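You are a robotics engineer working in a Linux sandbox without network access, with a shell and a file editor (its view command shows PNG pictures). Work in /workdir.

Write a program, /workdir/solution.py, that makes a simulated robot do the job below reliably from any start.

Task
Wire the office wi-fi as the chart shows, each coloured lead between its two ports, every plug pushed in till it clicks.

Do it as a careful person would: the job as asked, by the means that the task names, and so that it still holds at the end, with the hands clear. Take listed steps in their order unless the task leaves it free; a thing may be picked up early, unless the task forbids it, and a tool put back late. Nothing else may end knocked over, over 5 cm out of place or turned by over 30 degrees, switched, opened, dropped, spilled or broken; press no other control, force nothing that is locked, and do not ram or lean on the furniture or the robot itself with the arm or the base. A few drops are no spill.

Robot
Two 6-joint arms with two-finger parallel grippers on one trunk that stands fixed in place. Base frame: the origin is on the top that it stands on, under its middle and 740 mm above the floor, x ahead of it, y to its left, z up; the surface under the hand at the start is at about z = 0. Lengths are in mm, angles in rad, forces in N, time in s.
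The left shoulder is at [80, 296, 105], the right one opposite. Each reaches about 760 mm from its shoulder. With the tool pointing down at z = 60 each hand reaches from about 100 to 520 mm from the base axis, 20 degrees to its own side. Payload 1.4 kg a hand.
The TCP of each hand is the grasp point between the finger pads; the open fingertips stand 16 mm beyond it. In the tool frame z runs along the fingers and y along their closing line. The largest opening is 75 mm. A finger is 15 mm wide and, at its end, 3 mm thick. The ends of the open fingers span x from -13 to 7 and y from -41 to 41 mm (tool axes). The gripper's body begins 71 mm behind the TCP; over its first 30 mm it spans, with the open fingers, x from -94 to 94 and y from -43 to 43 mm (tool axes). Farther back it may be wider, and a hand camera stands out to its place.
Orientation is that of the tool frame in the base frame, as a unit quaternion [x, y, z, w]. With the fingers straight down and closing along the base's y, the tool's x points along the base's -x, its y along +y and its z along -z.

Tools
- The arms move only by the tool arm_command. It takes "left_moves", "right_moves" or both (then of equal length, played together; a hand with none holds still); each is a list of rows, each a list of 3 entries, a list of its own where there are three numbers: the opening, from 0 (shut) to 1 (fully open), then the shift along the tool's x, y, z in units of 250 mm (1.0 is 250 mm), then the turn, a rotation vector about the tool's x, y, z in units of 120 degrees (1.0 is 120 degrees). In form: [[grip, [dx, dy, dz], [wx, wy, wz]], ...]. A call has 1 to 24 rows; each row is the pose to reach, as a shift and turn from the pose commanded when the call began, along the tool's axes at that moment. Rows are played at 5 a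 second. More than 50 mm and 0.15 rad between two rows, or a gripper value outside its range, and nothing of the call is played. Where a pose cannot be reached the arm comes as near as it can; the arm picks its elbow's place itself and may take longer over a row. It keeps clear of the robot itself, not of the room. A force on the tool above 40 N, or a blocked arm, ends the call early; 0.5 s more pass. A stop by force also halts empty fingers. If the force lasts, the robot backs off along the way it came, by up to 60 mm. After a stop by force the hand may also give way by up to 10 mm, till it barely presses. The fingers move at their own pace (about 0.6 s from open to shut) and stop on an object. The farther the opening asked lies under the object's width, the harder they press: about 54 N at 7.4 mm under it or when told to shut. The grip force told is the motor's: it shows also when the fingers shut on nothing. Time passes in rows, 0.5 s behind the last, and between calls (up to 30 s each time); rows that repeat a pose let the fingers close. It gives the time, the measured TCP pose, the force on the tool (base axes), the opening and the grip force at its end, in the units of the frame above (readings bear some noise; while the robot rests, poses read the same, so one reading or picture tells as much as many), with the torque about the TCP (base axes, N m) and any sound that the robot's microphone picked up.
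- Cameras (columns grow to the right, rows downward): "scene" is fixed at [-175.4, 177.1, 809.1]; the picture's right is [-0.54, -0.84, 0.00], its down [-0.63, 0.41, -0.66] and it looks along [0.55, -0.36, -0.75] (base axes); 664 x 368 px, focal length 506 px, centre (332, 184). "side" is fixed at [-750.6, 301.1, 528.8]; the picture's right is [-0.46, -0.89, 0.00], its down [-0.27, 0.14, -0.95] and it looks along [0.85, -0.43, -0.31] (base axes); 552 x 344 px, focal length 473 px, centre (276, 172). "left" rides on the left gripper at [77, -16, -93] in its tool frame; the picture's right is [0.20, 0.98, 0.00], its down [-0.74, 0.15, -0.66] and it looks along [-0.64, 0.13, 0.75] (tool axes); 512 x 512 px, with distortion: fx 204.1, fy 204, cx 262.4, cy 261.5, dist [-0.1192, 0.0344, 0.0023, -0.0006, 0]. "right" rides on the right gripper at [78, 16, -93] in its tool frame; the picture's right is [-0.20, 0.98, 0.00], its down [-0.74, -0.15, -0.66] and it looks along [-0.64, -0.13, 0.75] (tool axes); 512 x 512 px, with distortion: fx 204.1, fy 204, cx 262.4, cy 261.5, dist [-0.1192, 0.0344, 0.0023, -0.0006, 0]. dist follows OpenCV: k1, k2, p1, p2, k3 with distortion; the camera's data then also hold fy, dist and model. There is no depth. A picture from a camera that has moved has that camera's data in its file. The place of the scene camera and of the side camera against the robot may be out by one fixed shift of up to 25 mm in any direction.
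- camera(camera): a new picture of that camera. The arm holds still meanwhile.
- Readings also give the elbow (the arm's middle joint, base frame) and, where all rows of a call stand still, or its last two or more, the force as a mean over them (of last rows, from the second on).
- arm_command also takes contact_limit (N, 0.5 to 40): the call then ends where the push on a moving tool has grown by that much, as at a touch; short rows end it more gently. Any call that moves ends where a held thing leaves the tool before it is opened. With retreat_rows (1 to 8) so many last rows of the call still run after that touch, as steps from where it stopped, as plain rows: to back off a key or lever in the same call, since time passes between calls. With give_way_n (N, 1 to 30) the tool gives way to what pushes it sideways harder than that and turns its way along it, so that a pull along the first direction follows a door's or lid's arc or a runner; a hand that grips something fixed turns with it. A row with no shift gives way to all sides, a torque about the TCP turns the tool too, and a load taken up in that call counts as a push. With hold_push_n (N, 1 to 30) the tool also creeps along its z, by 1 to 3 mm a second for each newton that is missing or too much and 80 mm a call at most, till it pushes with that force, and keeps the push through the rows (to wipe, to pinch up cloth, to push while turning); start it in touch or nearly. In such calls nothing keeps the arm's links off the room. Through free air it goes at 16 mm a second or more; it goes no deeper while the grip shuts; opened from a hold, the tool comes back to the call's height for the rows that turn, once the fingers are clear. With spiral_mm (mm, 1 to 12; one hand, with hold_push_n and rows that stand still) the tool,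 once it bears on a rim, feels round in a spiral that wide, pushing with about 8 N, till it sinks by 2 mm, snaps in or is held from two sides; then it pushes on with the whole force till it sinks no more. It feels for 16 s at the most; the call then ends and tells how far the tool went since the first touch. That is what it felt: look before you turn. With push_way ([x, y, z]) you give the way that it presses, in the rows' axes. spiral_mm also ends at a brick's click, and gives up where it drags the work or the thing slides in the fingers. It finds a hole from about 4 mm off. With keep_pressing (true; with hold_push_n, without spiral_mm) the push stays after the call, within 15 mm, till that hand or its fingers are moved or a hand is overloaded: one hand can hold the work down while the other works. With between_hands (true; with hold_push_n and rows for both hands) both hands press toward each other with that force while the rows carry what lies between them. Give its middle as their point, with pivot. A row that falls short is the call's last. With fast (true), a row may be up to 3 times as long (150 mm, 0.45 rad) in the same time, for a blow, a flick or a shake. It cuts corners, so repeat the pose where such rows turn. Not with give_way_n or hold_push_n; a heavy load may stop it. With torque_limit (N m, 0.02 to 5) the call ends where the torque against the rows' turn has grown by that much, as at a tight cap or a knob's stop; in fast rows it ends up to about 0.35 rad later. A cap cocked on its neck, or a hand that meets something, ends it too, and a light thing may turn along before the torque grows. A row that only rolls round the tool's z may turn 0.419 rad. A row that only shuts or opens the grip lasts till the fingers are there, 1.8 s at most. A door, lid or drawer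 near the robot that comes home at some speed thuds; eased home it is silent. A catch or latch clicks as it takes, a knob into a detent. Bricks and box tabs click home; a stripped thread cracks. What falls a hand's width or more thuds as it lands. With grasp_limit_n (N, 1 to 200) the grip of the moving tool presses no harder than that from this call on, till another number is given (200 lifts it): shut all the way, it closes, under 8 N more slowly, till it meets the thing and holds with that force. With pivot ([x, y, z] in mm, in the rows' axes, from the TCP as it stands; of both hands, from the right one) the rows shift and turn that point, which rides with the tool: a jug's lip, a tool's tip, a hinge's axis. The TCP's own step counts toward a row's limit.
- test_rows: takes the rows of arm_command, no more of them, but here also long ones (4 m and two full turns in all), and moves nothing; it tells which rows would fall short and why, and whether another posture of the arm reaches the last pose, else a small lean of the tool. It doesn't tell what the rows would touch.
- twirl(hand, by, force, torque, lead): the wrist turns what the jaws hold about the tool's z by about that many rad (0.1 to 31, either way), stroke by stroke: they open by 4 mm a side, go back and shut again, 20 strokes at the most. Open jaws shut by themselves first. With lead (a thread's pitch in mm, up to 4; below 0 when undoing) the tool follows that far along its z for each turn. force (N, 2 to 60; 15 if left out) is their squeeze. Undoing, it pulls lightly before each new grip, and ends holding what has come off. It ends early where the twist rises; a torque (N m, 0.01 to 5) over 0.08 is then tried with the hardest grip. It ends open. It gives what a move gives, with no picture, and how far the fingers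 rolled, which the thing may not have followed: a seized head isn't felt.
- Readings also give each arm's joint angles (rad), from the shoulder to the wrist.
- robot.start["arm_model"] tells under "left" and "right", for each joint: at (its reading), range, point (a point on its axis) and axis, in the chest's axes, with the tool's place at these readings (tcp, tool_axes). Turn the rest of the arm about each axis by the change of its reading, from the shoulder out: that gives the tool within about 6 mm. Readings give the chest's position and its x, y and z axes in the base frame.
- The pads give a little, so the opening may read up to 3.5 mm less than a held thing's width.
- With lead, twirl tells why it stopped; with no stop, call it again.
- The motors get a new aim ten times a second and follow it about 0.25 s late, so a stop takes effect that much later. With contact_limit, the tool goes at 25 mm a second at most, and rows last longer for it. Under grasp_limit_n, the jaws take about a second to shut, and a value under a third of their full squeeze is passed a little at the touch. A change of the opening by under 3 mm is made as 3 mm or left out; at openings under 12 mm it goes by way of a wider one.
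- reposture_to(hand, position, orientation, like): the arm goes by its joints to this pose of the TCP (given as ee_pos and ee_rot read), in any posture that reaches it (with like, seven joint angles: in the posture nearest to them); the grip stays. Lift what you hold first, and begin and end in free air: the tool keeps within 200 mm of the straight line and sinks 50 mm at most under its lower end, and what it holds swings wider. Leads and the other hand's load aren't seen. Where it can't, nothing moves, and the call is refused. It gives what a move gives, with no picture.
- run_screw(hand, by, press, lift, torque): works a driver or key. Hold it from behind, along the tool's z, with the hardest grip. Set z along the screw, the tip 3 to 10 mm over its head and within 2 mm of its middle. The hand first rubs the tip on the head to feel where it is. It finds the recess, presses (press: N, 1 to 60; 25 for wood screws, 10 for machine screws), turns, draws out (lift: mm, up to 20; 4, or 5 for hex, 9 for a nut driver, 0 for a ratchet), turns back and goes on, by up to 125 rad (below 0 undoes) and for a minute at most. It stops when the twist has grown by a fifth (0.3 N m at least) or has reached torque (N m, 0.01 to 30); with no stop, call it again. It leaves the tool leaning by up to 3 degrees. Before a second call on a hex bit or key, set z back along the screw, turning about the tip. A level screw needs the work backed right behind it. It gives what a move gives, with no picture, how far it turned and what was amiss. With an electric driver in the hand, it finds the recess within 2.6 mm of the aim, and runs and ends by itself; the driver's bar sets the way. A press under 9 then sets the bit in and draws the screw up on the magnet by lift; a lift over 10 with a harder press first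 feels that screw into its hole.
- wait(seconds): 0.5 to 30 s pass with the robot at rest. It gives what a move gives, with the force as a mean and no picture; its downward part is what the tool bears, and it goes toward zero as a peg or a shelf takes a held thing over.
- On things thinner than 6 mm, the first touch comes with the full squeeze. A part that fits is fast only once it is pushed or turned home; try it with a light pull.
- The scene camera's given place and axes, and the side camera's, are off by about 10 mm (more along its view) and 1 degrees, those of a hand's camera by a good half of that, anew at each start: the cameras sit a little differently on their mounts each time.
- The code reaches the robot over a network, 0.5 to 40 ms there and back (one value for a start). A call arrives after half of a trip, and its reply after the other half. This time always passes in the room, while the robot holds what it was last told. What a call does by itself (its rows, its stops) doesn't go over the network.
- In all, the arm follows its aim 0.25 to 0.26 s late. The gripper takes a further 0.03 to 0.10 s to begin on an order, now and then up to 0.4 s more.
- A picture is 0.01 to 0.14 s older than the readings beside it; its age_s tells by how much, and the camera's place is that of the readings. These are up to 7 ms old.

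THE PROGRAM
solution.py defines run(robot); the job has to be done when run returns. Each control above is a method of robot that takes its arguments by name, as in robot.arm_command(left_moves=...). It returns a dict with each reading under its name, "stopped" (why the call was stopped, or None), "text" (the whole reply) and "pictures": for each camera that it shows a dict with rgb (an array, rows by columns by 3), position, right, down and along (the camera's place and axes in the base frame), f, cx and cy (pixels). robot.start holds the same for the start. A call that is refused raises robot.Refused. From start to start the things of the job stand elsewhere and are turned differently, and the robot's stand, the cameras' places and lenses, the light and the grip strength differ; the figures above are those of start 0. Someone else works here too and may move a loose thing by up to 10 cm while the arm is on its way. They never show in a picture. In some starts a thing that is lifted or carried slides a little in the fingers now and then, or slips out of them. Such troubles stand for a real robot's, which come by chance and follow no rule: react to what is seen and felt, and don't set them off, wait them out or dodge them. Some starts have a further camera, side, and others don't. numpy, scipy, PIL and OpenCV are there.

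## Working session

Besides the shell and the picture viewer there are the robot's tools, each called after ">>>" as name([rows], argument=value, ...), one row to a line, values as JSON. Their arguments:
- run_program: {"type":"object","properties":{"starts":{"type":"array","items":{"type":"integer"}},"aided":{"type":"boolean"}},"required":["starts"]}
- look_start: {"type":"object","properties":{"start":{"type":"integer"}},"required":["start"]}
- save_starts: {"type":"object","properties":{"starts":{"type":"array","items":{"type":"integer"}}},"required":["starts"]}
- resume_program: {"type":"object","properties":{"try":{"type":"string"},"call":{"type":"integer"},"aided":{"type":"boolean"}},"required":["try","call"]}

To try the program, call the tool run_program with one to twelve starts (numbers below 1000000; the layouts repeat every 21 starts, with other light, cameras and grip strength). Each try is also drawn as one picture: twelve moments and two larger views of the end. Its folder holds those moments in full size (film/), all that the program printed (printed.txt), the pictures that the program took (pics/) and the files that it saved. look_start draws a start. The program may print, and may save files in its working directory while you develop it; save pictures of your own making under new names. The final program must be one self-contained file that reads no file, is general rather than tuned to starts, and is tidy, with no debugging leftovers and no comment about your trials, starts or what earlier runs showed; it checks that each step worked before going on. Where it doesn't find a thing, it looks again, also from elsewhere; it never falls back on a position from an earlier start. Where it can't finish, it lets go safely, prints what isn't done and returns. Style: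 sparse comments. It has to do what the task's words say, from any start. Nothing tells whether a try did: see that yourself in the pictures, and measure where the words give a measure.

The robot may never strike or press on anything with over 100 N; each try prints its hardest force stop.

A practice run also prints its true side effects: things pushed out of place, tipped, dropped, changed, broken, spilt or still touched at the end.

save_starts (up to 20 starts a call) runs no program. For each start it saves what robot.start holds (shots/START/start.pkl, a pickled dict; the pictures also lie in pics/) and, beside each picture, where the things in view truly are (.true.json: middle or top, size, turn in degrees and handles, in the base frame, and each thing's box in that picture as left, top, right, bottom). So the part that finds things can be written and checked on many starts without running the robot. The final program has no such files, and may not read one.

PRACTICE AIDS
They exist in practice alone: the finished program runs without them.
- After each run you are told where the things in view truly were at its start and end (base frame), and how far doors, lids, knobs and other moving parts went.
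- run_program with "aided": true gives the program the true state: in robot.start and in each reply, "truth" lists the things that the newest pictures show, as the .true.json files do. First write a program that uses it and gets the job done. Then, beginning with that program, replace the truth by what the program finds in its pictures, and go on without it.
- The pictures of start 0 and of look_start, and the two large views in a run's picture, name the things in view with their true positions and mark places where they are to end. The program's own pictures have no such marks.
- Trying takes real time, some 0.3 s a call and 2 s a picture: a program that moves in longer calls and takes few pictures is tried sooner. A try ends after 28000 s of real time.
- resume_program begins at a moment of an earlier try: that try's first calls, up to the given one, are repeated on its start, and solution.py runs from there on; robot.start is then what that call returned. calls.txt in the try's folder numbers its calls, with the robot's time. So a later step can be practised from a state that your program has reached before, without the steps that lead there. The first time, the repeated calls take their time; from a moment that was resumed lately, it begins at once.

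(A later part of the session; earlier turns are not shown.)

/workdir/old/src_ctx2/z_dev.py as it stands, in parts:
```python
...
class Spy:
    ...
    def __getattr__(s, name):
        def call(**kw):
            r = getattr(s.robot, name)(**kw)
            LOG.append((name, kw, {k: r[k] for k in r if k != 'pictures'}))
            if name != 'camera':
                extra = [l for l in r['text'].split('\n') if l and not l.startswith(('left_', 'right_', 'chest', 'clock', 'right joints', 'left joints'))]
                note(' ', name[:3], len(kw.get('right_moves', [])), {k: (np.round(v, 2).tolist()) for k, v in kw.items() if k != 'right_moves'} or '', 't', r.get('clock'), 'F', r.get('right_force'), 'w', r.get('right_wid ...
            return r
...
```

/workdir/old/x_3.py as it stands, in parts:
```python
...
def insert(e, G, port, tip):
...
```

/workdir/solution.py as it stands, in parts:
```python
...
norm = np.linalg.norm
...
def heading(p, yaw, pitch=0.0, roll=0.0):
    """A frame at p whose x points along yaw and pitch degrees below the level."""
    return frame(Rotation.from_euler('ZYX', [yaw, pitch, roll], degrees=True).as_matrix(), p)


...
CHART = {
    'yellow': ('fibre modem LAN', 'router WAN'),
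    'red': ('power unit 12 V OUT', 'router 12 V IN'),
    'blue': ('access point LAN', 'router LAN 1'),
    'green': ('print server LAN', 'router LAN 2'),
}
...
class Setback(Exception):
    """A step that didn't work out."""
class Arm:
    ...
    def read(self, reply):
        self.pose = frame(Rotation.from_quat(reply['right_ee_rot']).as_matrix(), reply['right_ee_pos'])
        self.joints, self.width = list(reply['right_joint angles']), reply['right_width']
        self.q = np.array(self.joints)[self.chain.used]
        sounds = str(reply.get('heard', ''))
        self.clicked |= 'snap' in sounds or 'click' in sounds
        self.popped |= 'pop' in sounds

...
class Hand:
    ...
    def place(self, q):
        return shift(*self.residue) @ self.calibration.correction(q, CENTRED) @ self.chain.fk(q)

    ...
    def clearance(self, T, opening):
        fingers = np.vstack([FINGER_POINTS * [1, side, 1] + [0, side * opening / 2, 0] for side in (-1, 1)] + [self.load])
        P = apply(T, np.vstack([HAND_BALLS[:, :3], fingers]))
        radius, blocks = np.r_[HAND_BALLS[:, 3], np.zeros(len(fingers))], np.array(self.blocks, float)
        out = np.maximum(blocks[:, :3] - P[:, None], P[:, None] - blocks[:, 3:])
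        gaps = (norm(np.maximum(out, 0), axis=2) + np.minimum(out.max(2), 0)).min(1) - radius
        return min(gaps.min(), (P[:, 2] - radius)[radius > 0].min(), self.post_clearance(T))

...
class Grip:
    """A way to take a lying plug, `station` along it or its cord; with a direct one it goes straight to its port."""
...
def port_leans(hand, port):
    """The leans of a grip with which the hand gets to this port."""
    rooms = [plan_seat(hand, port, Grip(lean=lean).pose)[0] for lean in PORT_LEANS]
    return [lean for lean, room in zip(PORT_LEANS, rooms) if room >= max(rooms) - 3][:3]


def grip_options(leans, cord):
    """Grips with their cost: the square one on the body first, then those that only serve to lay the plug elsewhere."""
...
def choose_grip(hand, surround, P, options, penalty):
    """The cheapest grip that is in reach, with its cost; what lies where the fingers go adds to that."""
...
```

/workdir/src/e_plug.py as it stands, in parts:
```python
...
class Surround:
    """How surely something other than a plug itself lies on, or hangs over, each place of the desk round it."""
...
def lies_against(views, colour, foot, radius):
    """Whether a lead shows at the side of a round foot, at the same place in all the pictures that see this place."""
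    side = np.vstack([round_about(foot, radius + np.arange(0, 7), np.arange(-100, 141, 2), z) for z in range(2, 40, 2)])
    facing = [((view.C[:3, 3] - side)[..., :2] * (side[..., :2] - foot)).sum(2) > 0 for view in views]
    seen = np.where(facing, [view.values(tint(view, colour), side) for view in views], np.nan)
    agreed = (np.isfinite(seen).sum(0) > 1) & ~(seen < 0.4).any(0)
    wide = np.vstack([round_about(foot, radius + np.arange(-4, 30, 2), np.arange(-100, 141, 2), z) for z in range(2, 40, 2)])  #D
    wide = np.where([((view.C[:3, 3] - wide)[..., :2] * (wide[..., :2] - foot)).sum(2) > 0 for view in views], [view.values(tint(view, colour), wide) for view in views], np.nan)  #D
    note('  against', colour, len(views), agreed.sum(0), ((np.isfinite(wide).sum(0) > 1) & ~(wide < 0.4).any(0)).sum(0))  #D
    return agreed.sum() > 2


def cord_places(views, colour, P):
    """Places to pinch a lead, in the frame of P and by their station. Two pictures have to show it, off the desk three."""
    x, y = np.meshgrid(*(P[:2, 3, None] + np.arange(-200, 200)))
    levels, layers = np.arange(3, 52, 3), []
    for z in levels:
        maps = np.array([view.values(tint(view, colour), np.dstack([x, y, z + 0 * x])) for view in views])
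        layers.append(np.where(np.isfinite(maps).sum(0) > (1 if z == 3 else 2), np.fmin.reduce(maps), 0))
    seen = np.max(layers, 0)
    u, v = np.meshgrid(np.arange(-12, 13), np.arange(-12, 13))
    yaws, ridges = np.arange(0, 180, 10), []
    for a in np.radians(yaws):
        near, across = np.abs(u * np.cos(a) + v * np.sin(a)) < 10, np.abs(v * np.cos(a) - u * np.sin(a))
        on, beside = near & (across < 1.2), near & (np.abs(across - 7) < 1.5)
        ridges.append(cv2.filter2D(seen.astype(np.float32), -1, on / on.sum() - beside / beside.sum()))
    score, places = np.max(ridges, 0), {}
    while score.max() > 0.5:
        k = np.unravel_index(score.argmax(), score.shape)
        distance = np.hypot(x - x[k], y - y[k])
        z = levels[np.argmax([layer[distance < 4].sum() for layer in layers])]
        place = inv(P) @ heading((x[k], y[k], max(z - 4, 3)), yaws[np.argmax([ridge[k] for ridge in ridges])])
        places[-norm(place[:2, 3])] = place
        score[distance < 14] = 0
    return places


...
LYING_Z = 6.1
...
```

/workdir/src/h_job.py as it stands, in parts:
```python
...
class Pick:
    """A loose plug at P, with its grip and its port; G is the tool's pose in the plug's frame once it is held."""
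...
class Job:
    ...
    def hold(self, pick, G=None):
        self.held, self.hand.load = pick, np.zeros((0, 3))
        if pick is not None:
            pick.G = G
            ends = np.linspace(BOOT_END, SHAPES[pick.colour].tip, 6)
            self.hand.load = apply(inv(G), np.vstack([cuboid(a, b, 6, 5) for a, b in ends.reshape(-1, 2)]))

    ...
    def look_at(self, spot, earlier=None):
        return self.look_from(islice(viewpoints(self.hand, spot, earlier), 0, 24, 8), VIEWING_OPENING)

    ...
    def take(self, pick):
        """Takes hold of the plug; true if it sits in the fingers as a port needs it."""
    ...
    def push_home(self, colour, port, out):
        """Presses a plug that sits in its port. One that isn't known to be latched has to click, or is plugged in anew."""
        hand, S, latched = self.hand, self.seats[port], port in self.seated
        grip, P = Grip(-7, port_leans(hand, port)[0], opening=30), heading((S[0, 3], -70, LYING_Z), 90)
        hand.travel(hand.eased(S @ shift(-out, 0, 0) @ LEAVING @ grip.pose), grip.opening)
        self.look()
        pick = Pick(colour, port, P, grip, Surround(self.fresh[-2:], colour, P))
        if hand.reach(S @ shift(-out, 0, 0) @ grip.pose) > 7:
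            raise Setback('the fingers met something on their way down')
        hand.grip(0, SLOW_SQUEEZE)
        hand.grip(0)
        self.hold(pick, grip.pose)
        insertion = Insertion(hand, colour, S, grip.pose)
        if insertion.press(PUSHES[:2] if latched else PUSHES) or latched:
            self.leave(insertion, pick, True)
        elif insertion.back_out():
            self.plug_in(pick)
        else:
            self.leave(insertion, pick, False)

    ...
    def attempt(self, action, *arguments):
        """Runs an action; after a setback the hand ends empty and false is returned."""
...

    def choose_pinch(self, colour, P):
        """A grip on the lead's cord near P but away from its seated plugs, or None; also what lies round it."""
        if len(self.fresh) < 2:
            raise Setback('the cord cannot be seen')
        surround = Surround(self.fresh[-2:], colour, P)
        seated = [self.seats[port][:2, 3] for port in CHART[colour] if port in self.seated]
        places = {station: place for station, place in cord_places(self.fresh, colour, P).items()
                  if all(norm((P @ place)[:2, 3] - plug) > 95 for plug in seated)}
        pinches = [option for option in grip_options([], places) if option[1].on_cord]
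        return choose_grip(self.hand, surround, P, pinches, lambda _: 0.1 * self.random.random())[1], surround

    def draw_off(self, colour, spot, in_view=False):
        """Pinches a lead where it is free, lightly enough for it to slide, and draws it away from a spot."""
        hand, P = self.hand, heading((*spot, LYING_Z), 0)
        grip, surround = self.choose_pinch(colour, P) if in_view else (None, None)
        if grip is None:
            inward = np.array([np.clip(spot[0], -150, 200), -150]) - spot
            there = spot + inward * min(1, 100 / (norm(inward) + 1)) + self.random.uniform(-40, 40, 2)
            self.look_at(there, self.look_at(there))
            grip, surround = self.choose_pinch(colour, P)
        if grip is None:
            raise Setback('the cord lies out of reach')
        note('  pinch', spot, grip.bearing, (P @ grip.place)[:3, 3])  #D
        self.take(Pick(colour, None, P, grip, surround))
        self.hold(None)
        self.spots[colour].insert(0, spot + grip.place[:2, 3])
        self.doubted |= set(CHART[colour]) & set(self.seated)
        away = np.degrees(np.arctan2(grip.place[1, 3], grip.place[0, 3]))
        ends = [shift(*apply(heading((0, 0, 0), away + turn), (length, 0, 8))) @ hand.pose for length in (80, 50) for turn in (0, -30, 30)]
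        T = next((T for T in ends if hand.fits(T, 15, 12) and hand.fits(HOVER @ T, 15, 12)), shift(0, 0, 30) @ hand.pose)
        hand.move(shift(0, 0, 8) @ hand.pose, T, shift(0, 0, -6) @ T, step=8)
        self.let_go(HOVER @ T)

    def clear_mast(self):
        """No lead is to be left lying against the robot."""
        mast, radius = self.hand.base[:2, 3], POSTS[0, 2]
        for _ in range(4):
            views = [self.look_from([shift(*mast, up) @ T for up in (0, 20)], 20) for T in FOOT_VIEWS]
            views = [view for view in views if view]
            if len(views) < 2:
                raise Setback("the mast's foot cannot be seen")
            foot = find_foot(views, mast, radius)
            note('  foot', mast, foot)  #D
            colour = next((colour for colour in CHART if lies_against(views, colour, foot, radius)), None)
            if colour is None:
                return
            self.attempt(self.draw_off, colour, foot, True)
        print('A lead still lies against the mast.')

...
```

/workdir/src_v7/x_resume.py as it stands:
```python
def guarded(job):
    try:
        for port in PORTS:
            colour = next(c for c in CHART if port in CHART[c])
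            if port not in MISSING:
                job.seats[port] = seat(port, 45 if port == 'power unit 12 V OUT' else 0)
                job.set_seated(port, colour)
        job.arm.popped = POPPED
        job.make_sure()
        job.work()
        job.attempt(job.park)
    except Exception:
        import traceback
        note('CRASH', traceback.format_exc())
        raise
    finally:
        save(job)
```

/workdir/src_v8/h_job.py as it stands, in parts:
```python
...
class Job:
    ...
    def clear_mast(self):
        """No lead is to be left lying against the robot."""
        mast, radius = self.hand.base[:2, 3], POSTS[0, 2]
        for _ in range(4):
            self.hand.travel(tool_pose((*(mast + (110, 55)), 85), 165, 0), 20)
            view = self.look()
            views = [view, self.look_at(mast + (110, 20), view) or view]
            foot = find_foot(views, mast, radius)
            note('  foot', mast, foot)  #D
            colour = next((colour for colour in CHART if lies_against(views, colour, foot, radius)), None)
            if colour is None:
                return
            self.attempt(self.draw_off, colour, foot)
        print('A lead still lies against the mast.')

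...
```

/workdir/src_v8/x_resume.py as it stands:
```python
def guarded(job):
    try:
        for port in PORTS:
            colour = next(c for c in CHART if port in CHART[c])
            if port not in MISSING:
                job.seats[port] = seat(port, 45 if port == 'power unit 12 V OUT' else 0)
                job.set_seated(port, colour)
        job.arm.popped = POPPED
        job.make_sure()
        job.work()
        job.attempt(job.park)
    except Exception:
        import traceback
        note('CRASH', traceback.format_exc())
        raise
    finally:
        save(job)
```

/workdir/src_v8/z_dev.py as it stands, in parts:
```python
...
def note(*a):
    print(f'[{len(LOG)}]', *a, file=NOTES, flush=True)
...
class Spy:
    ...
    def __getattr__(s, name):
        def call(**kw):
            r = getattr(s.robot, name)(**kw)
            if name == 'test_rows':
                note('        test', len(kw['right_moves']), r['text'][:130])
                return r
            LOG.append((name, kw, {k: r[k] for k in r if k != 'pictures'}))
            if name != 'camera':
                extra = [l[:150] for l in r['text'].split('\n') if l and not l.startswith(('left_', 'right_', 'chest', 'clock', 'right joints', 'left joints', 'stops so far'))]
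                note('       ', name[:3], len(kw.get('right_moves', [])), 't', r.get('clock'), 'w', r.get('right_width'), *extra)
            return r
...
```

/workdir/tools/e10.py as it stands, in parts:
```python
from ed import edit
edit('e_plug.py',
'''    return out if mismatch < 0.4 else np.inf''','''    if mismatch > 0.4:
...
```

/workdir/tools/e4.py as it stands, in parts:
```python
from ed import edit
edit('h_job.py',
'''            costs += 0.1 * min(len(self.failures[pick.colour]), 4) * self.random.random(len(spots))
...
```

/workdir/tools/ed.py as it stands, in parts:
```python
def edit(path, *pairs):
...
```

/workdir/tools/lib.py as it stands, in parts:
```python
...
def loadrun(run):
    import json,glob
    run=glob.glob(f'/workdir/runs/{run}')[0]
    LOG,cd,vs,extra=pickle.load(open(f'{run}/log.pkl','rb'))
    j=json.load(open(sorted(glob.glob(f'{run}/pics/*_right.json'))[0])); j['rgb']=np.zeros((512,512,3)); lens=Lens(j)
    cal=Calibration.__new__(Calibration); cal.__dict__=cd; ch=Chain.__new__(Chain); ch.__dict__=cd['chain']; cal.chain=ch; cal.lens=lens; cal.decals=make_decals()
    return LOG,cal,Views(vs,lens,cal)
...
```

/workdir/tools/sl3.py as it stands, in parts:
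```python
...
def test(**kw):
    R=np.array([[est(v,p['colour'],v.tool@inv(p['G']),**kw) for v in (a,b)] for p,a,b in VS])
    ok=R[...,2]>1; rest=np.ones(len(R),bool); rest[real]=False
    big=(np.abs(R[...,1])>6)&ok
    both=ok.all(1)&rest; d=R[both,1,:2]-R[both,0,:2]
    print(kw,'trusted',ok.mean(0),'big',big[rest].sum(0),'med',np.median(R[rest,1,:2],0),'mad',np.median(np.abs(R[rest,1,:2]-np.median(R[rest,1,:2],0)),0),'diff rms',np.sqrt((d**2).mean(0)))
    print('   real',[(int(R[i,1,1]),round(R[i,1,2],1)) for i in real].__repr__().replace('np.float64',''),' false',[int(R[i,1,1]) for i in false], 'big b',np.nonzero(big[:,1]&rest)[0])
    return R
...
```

```bash
cd /workdir/tools; python - <<'E'
from ed import edit
edit('e_plug.py',
'''def cord_places(views, colour, P):
    """Places to pinch a lead, in the frame of P and by their station. Two pictures have to show it, off the desk three."""
''','''def cord_places(views, colour, P, witnesses):
    """Places to pinch a lead that so many pictures show, in the frame of P and by their station; two only find it on the desk."""
''',
"    levels, layers = np.arange(3, 52, 3), []\n","    levels, layers = np.arange(3, 52 if witnesses > 2 else 4, 3), []\n",
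"np.isfinite(maps).sum(0) > (1 if z == 3 else 2)","np.isfinite(maps).sum(0) >= witnesses",
"radius + np.arange(0, 7), np.arange(-100, 141, 2)","radius + np.arange(0, 8), np.arange(-100, 141, 2)")
edit('h_job.py',
('    def choose_pinch','''        away = np.degrees'''),
'''    def choose_pinch(self, colour, spot):
        """A grip on the lead's cord near a spot, away from its seated plugs."""
        P, seated = heading((*spot, LYING_Z), 0), [self.seats[port][:2, 3] for port in CHART[colour] if port in self.seated]
        inward = np.array([np.clip(spot[0], -150, 200), -150]) - spot
        there = spot + inward * min(1, 100 / (norm(inward) + 1)) + self.random.uniform(-40, 40, 2)
        for look, witnesses in ((False, 3), (True, 3), (False, 2)):
            if look:
                self.look_at(there, self.look_at(there))
            if len(self.fresh) < witnesses:
                continue
            places = {station: place for station, place in cord_places(self.fresh, colour, P, witnesses).items()
                      if all(norm((P @ place)[:2, 3] - plug) > 95 for plug in seated)}
            pinches = [option for option in grip_options([], places) if option[1].on_cord]
            surround = Surround(self.fresh[-2:], colour, P)
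            grip = choose_grip(self.hand, surround, P, pinches, lambda _: 0.1 * self.random.random())[1]
            if grip is not None:
                note('  pinch', spot, witnesses, grip.bearing, (P @ grip.place)[:3, 3])  #D
                return Pick(colour, None, P, grip, surround)
        raise Setback('the cord is out of sight or reach')

    def draw_off(self, colour, spot):
        """Pinches a lead where it is free, lightly enough for it to slide, and draws it away from a spot."""
        hand, pick = self.hand, self.choose_pinch(colour, spot)
        self.take(pick)
        self.hold(None)
        self.spots[colour].insert(0, spot + pick.grip.place[:2, 3])
''',
"np.arctan2(grip.place[1, 3], grip.place[0, 3])","np.arctan2(*pick.grip.place[1::-1, 3])",
"self.attempt(self.draw_off, colour, foot, True)","self.attempt(self.draw_off, colour, foot)",
'''        grip, P = Grip(-7, port_leans(hand, port)[0], opening=30), heading((S[0, 3], -70, LYING_Z), 90)
''','''        lean, P = port_leans(hand, port)[0], heading((S[0, 3], -70, LYING_Z), 90)
        grips = [Grip(-7, lean, opening=30), Grip(-10, lean, opening=23), Grip(-10, lean + 2, opening=23)]
        grip = max(grips, key=lambda grip: min(hand.clearance(S @ grip.pose, grip.opening), 3))
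''')
E
cd /workdir; sed -n '/def choose_pinch/,/def wire/p' src/h_job.py; tools/build.sh z_dev.py; cp solution.py dev_v9.py; grep -n "camera" runs/044_start381/calls.txt | sed -n '55,70p' | tr '\n' ' '; grep "SEATED green router" -A22 runs/044_start381/notes.txt | head -26 | cut -c1-120
```

```text
    def choose_pinch(self, colour, spot):
        """A grip on the lead's cord near a spot, away from its seated plugs."""
        P, seated = heading((*spot, LYING_Z), 0), [self.seats[port][:2, 3] for port in CHART[colour] if port in self.seated]
        inward = np.array([np.clip(spot[0], -150, 200), -150]) - spot
        there = spot + inward * min(1, 100 / (norm(inward) + 1)) + self.random.uniform(-40, 40, 2)
        for look, witnesses in ((False, 3), (True, 3), (False, 2)):
            if look:
                self.look_at(there, self.look_at(there))
            if len(self.fresh) < witnesses:
                continue
            places = {station: place for station, place in cord_places(self.fresh, colour, P, witnesses).items()
                      if all(norm((P @ place)[:2, 3] - plug) > 95 for plug in seated)}
            pinches = [option for option in grip_options([], places) if option[1].on_cord]
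            surround = Surround(self.fresh[-2:], colour, P)
            grip = choose_grip(self.hand, surround, P, pinches, lambda _: 0.1 * self.random.random())[1]
            if grip is not None:
                note('  pinch', spot, witnesses, grip.bearing, (P @ grip.place)[:3, 3])  #D
                return Pick(colour, None, P, grip, surround)
        raise Setback('the cord is out of sight or reach')

    def draw_off(self, colour, spot):
        """Pinches a lead where it is free, lightly enough for it to slide, and draws it away from a spot."""
        hand, pick = self.hand, self.choose_pinch(colour, spot)
        self.take(pick)
        self.hold(None)
        self.spots[colour].insert(0, spot + pick.grip.place[:2, 3])
        away = np.degrees(np.arctan2(*pick.grip.place[1::-1, 3]))
        ends = [shift(*apply(heading((0, 0, 0), away + turn), (length, 0, 8))) @ hand.pose for length in (80, 50) for turn in (0, -30, 30)]
        T = next((T for T in ends if hand.fits(T, 15, 12) and hand.fits(HOVER @ T, 15, 12)), shift(0, 0, 30) @ hand.pose)
        hand.move(shift(0, 0, 8) @ hand.pose, T, shift(0, 0, -6) @ T, step=8)
        self.let_go(HOVER @ T)

    def clear_mast(self):
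        """No lead is to be left lying against the robot."""
        mast, radius = self.hand.base[:2, 3], POSTS[0, 2]
        for _ in range(4):
            views = [self.look_from([shift(*mast, up) @ T for up in (0, 20)], 20) for T in FOOT_VIEWS]
            views = [view for view in views if view]
            if len(views) < 2:
                raise Setback("the mast's foot cannot be seen")
            foot = find_foot(views, mast, radius)
            note('  foot', mast, foot)  #D
            colour = next((colour for colour in CHART if lies_against(views, colour, foot, radius)), None)
            if colour is None:
                return
            self.attempt(self.draw_off, colour, foot)
        print('A lead still lies against the mast.')

    def wire(self, colour, left):
built 2114
264:264 364.5 s camera 267:267 366.4 s camera 271:271 369.6 s camera 281:281 384.5 s camera 283:283 386.4 s camera 285:285 390.0 s camera 290:290 399.5 s camera 298:298 414.8 s camera 301:301 416.3 s camera 303:303 418.0 s camera 306:306 419.4 s camera 311:311 423.3 s camera 321:321 433.3 s camera 324:324 434.8 s camera 326:326 436.5 s camera 329:329 437.9 s camera [246]   SEATED green router LAN 2 True
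[247]         arm 2 t 409.6 w 23.7
[248]         arm 3 t 410.7 w 23.7
[249]         rep 0 t 411.4 w 23.7
[249]         test 15 every row is in reach
[249]   travel [-279.75 -104.26   95.    140.     30.      0.  ]
[250]         arm 14 t 414.8 w 19.6
[251]     view 61 marks 1 tool [-276.34 -104.63   92.15  139.46   29.69    0.05] res [-0.69 -0.27 -0.34]
[251]         test 5 every row is in reach
[251]   travel [-299.75  -74.26   95.    165.     30.     -0.  ]
[252]         arm 4 t 416.3 w 19.6
[253]     view 62 marks 1 tool [-299.13  -75.79   93.9   164.81   30.13   -0.26] res [ 0.31 -0.41 -0.38]
[253]   travel [-339.75  -54.26   95.   -165.     25.     -0.  ]
[254]         arm 5 t 418.0 w 19.6
[255]     view 63 marks 1 tool [-336.41  -53.66   94.84 -165.56   24.82    0.09] res [ 0.06 -0.78 -0.3 ]
[255]         test 4 every row is in reach
[255]   travel [-374.75  -54.26   95.   -150.     12.      0.  ]
[256]         arm 3 t 419.4 w 19.6
[257]     view 64 marks 0 tool [-374.49  -54.96   96.31 -150.34   12.38    0.23] res [-0.14 -0.43  0.02]
[257]   foot [-339.75 -154.26] [-355.75 -164.26]
[257]   against yellow 4 [0 0 0 0 0 0 0] [0 0 0 0 0 0 0 0 0 0 0 0 0 0 0 0 0]
[257]   against red 4 [0 0 0 2 7 8 8] [ 0  0  0  0  7  8  8 11  8 12 16 15 17 13 11 10 10]
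[257]         test 20 right hand would fall short: row 14, 15, 16, 17, 18, 19, 20 (row 14: joint 6 at its end (1 is at t
```

```bash
cd /workdir/tools; python - <<'E'
from ed import edit
edit('h_job.py',
'''        for _ in range(4):
            views = [self.look_from''','''        for tries_left in range(4, -1, -1):
            views = [self.look_from''',
'''            self.attempt(self.draw_off, colour, foot)
        print('A lead still lies against the mast.')
''','''            if tries_left:
                self.attempt(self.draw_off, colour, foot)
        print('Not done: a lead still lies against the mast.')
''',
"np.arctan2(*pick.grip.place[1::-1, 3])","np.arctan2(offset[1], offset[0])",
'''        self.take(pick)
        self.hold(None)
        self.spots[colour].insert(0, spot + pick.grip.place[:2, 3])
''','''        offset = pick.grip.place[:2, 3]
        self.take(pick)
        self.hold(None)
        self.spots[colour].insert(0, spot + offset)
''')
E
cd /workdir; printf 'MISSING, POPPED = [], True\n' > src/w_m.py; tools/build.sh z_dev.py w_m.py x_resume.py; rm src/w_m.py
```

```text
built 2134
```

>>> resume_program(try="044_start381", call=298)

```text
start 381: the program ran to its end; ended at 638 s after 164 calls; force stops 0; side effects: none; picture: runs/045_start381/film.png
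truly, at the start (base frame, mm): red lead middle [191.0, -141.0, 4.0]; red plug middle [219.0, -277.0, 6.0], turned -164.0 degrees; red plug middle [245.0, -263.0, 6.0], turned -163.0 degrees; yellow lead middle [208.0, -54.0, 5.0]; yellow plug middle [281.0, -140.0, 6.0], turned -128.0 degrees; yellow plug middle [302.0, -131.0, 6.0], turned -138.0 degrees; blue lead middle [471.0, -288.0, 3.0]; blue plug middle [380.0, -217.0, 6.0], turned 51.0 degrees; blue plug middle [404.0, -187.0, 6.0], turned 51.0 degrees; green lead middle [445.0, -407.0, 3.0]; green plug middle [323.0, -342.0, 6.0], turned 54.0 degrees; green plug middle [345.0, -311.0, 6.0], turned 54.0 degrees; wiring chart middle [541.0, 17.0, 163.0], turned -45.0 degrees
truly, at the end (base frame, mm): red lead middle [143.0, -52.0, 32.0]; red plug middle [300.0, -88.0, 39.0], turned -45.0 degrees; red plug middle [131.0, 81.0, 38.0], turned -44.0 degrees; yellow lead middle [196.0, -89.0, 33.0]; yellow plug middle [339.0, -124.0, 39.0], turned -46.0 degrees; yellow plug middle [217.0, -2.0, 39.0], turned -45.0 degrees; blue lead middle [373.0, -292.0, 23.0]; blue plug middle [500.0, -285.0, 39.0], turned -45.0 degrees; blue plug middle [378.0, -163.0, 39.0], turned -44.0 degrees; green lead middle [419.0, -374.0, 21.0]; green plug middle [416.0, -201.0, 39.0], turned -45.0 degrees; green plug middle [592.0, -376.0, 39.0], turned -45.0 degrees; wiring chart middle [541.0, 17.0, 163.0], turned -45.0 degrees
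All four leads are plugged in.
```

```bash
cd /workdir; grep "foot\|against red\|pinch\|SETBACK\|gripped\|stopped in\|viewpoint\|OFF\|barred\|SEATED\|snap\|pop\|INSPECT" runs/045_start381/notes.txt | grep -v "was blocked; the" | cut -c1-170 | sed 's/np.float64//' | tail -32; cd tools; python - <<'E'
from lib import *
LOG,cal,V=loadrun('045_start381')
L=open('/workdir/runs/045_start381/notes.txt').read().split('\n')
k=next(i for i,l in enumerate(L) if 'SEATED red power' in l); n=int(L[k][1:L[k].index(']')])
for i in range(n-9,n+2): print(i+1,LOG[i][0],LOG[i][2].get('right_force'),LOG[i][2].get('right_width'))
E
cd ..; tools/build.sh z_dev.py; cp solution.py dev_v9.py; rm -rf src_v9; cp -r src src_v9; cd tools; python final.py; cd ..; cp solution.py final_v3.py; diff final_v2.py final_v3.py
```

```text
[16]   INSPECT router 12 V IN 0 True
[18]   INSPECT router WAN 1 True
[18]   INSPECT router LAN 1 0 True
[20]   INSPECT router LAN 2 0 True
[22]   INSPECT access point LAN -1 True
[24]   INSPECT print server LAN 0 True
[26]   INSPECT power unit 12 V OUT 0 True
[35]   SEATED red power unit 12 V OUT False
[40]   INSPECT fibre modem LAN 0 True
[50]   SEATED yellow fibre modem LAN False
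[55]   INSPECT router 12 V IN -1 True
[65]   SEATED red router 12 V IN False
[70]   INSPECT router WAN 0 True
[81]   SEATED yellow router WAN False
[86]   INSPECT router LAN 1 0 True
[95]   SEATED blue router LAN 1 False
[100]   INSPECT router LAN 2 1 True
[108]   SEATED green router LAN 2 False
[113]   INSPECT access point LAN 0 True
[121]   SEATED blue access point LAN False
[126]   INSPECT print server LAN 0 True
[135]   SEATED green print server LAN False
[146]   foot [-339.72 -157.14] [-353.72 -165.14]
[146]   against red 4 [0 0 0 0 0 0 0 0] [0 0 0 0 0 0 0 1 3 5 5 5 6 6 7 5 5]
[148]   INSPECT power unit 12 V OUT 0 True
[148]   INSPECT fibre modem LAN 0 True
[150]   INSPECT router 12 V IN 1 True
[152]   INSPECT router WAN 0 True
[152]   INSPECT router LAN 1 0 True
[152]   INSPECT router LAN 2 -1 True
[154]   INSPECT access point LAN 0 True
[156]   INSPECT print server LAN -1 True
27 arm_command [-0.8, 0.1, 0.5] 22.9
28 camera None None
29 arm_command [-0.2, -5.6, 5.5] 22.9
30 arm_command [-1.5, -7.7, 7.3] 22.9
31 arm_command [-3.0, -12.2, 6.0] 22.9
32 arm_command [-0.6, -4.4, 3.8] 11.8
33 arm_command [-1.1, -6.1, 4.6] 10.7
34 arm_command [1.4, 3.7, 0.1] 10.7
35 arm_command [-1.9, 1.9, -1.1] 10.7
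36 arm_command [-0.4, -1.1, -0.1] 21.8
37 arm_command [1.9, 1.8, -0.5] 21.8
built 2116
unused: ['run']
undefined: []
2039 lines; longest 147 over 140: 6
712c712
<     """The middle of a round foot, from the part of its rim that faces each camera."""
---
>     """The middle of a round foot, darker and greyer than the desk, from the part of its rim that faces each camera."""
717,718c717,718
<             rim = round_about(centre, radius + np.array([-5, -2, 2, 5]), facing + np.arange(-72, 73, 4), 0)
<             total += np.nansum(view.values(image, rim) @ [1, 1, -1, -1])
---
>             rim = round_about(centre, radius + np.array([-3, -1.5, 1.5, 3]), facing + np.arange(-60, 61, 4), 0)
>             total += np.nansum(np.clip(view.values(image, rim) @ [1, 1, -1, -1], -0.5, 0.5))
721c721
<     images = [foreign(view) * (1 - np.max([tint(view, colour) for colour in CHART], 0)) for view in views]
---
>     images = [np.log((view.rgb[..., 2] + 10) / (view.rgb[..., 0] + 10) ** 2) for view in views]
726,729c726,731
<     """Whether a lead shows at the side of a round foot, at the same place in all the pictures."""
<     side = np.vstack([round_about(foot, radius + np.arange(0, 6), np.arange(-100, 121, 2), z) for z in range(2, 40, 3)])
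<     seen = np.array([view.values(tint(view, colour), side) for view in views])
<     return (np.nan_to_num(seen.min(0)) > 0.5).sum() > 2
---
>     """Whether a lead shows at the side of a round foot, at the same place in all the pictures that see this place."""
>     side = np.vstack([round_about(foot, radius + np.arange(0, 8), np.arange(-100, 141, 2), z) for z in range(2, 40, 2)])
>     facing = [((view.C[:3, 3] - side)[..., :2] * (side[..., :2] - foot)).sum(2) > 0 for view in views]
>     seen = np.where(facing, [view.values(tint(view, colour), side) for view in views], np.nan)
>     agreed = (np.isfinite(seen).sum(0) > 1) & ~(seen < 0.4).any(0)
>     return agreed.sum() > 2
732,733c734,735
< def lying_cord(views, colour, P):
<     """Places to pinch a lead where a pair of pictures shows it on the desk, in the frame of P and by their station."""
---
> def cord_places(views, colour, P, witnesses):
>     """Places to pinch a lead that so many pictures show, in the frame of P and by their station; two only find it on the desk."""
735,736c737,741
<     maps = [np.nan_to_num(view.values(tint(view, colour), np.dstack([x, y, 3 + 0 * x]))) for view in reversed(views)]
<     seen = np.max([np.minimum(a, b) for a, b in zip(maps[::2], maps[1::2])], 0)
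---
>     levels, layers = np.arange(3, 52 if witnesses > 2 else 4, 3), []
>     for z in levels:
>         maps = np.array([view.values(tint(view, colour), np.dstack([x, y, z + 0 * x])) for view in views])
>         layers.append(np.where(np.isfinite(maps).sum(0) >= witnesses, np.fmin.reduce(maps), 0))
>     seen = np.max(layers, 0)
746c751,753
<         place = inv(P) @ heading((x[k], y[k], 3), yaws[np.argmax([ridge[k] for ridge in ridges])])
---
>         distance = np.hypot(x - x[k], y - y[k])
>         z = levels[np.argmax([layer[distance < 4].sum() for layer in layers])]
>         place = inv(P) @ heading((x[k], y[k], max(z - 4, 3)), yaws[np.argmax([ridge[k] for ridge in ridges])])
748c755
<         score[np.hypot(x - x[k], y - y[k]) < 14] = 0
---
>         score[distance < 14] = 0
1564a1572,1574
> # Poses, from the middle of the mast's foot, that show its side all round where the leads lie.
> FOOT_VIEWS = [tool_pose((x, y, 95), yaw, lean) for x, y, yaw, lean in
>               ((60, 50, 140, 30), (40, 80, 165, 30), (0, 100, 195, 25), (-35, 100, 210, 12))]
1625c1635
<         if len(self.fresh) > 4:
---
>         if len(self.fresh) > 6:
1629,1630c1639,1641
<     def look_at(self, spot, earlier=None):
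<         for T in islice(viewpoints(self.hand, spot, earlier), 0, 24, 8):
---
>     def look_from(self, poses, opening):
>         """A picture from the first of these poses that the hand gets to, or None."""
>         for T in poses:
1632c1643
<                 self.hand.travel(T, VIEWING_OPENING)
---
>                 self.hand.travel(T, opening)
1637a1649,1651
>     def look_at(self, spot, earlier=None):
>         return self.look_from(islice(viewpoints(self.hand, spot, earlier), 0, 24, 8), VIEWING_OPENING)
> 
1834c1848,1850
<         grip, P = Grip(-7, port_leans(hand, port)[0], opening=30), heading((S[0, 3], -70, LYING_Z), 90)
---
>         lean, P = port_leans(hand, port)[0], heading((S[0, 3], -70, LYING_Z), 90)
>         grips = [Grip(-7, lean, opening=30), Grip(-10, lean, opening=23), Grip(-10, lean + 2, opening=23)]
>         grip = max(grips, key=lambda grip: min(hand.clearance(S @ grip.pose, grip.opening), 3))
1938,1940c1954,1956
<     def draw_off(self, colour, spot):
<         """Pinches a lead where it lies free, lightly enough for it to slide, and draws it away from a spot."""
<         hand, P = self.hand, heading((*spot, LYING_Z), 0)
---
>     def choose_pinch(self, colour, spot):
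>         """A grip on the lead's cord near a spot, away from its seated plugs."""
>         P, seated = heading((*spot, LYING_Z), 0), [self.seats[port][:2, 3] for port in CHART[colour] if port in self.seated]
1943,1951c1959,1977
<         self.look_at(there, self.look_at(there))
<         if len(self.fresh) < 2:
<             raise Setback('the cord cannot be seen')
<         surround = Surround(self.fresh[-2:], colour, P)
<         pinches = [option for option in grip_options([], lying_cord(self.fresh, colour, P)) if option[1].on_cord]
<         grip = choose_grip(hand, surround, P, pinches, lambda _: 0.1 * self.random.random())[1]
<         if grip is None:
<             raise Setback('the cord lies out of reach')
<         self.take(Pick(colour, None, P, grip, surround))
---
>         for look, witnesses in ((False, 3), (True, 3), (False, 2)):
>             if look:
>                 self.look_at(there, self.look_at(there))
>             if len(self.fresh) < witnesses:
>                 continue
>             places = {station: place for station, place in cord_places(self.fresh, colour, P, witnesses).items()
>                       if all(norm((P @ place)[:2, 3] - plug) > 95 for plug in seated)}
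>             pinches = [option for option in grip_options([], places) if option[1].on_cord]
>             surround = Surround(self.fresh[-2:], colour, P)
>             grip = choose_grip(self.hand, surround, P, pinches, lambda _: 0.1 * self.random.random())[1]
>             if grip is not None:
>                 return Pick(colour, None, P, grip, surround)
>         raise Setback('the cord is out of sight or reach')
> 
>     def draw_off(self, colour, spot):
>         """Pinches a lead where it is free, lightly enough for it to slide, and draws it away from a spot."""
>         hand, pick = self.hand, self.choose_pinch(colour, spot)
>         offset = pick.grip.place[:2, 3]
>         self.take(pick)
1953,1955c1979,1980
<         self.spots[colour].insert(0, spot + grip.place[:2, 3])
<         self.doubted |= set(CHART[colour]) & set(self.seated)
<         away = np.degrees(np.arctan2(grip.place[1, 3], grip.place[0, 3]))
---
>         self.spots[colour].insert(0, spot + offset)
>         away = np.degrees(np.arctan2(offset[1], offset[0]))
1964,1967c1989,1993
<         for _ in range(4):
<             self.hand.travel(tool_pose((*(mast + (110, 55)), 85), 165, 0), 20)
<             view = self.look()
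<             views = [view, self.look_at(mast + (110, 20), view) or view]
---
>         for tries_left in range(4, -1, -1):
>             views = [self.look_from([shift(*mast, up) @ T for up in (0, 20)], 20) for T in FOOT_VIEWS]
>             views = [view for view in views if view]
>             if len(views) < 2:
>                 raise Setback("the mast's foot cannot be seen")
1972,1973c1998,2000
<             self.attempt(self.draw_off, colour, foot)
<         print('A lead still lies against the mast.')
---
>             if tries_left:
>                 self.attempt(self.draw_off, colour, foot)
>         print('Not done: a lead still lies against the mast.')
```

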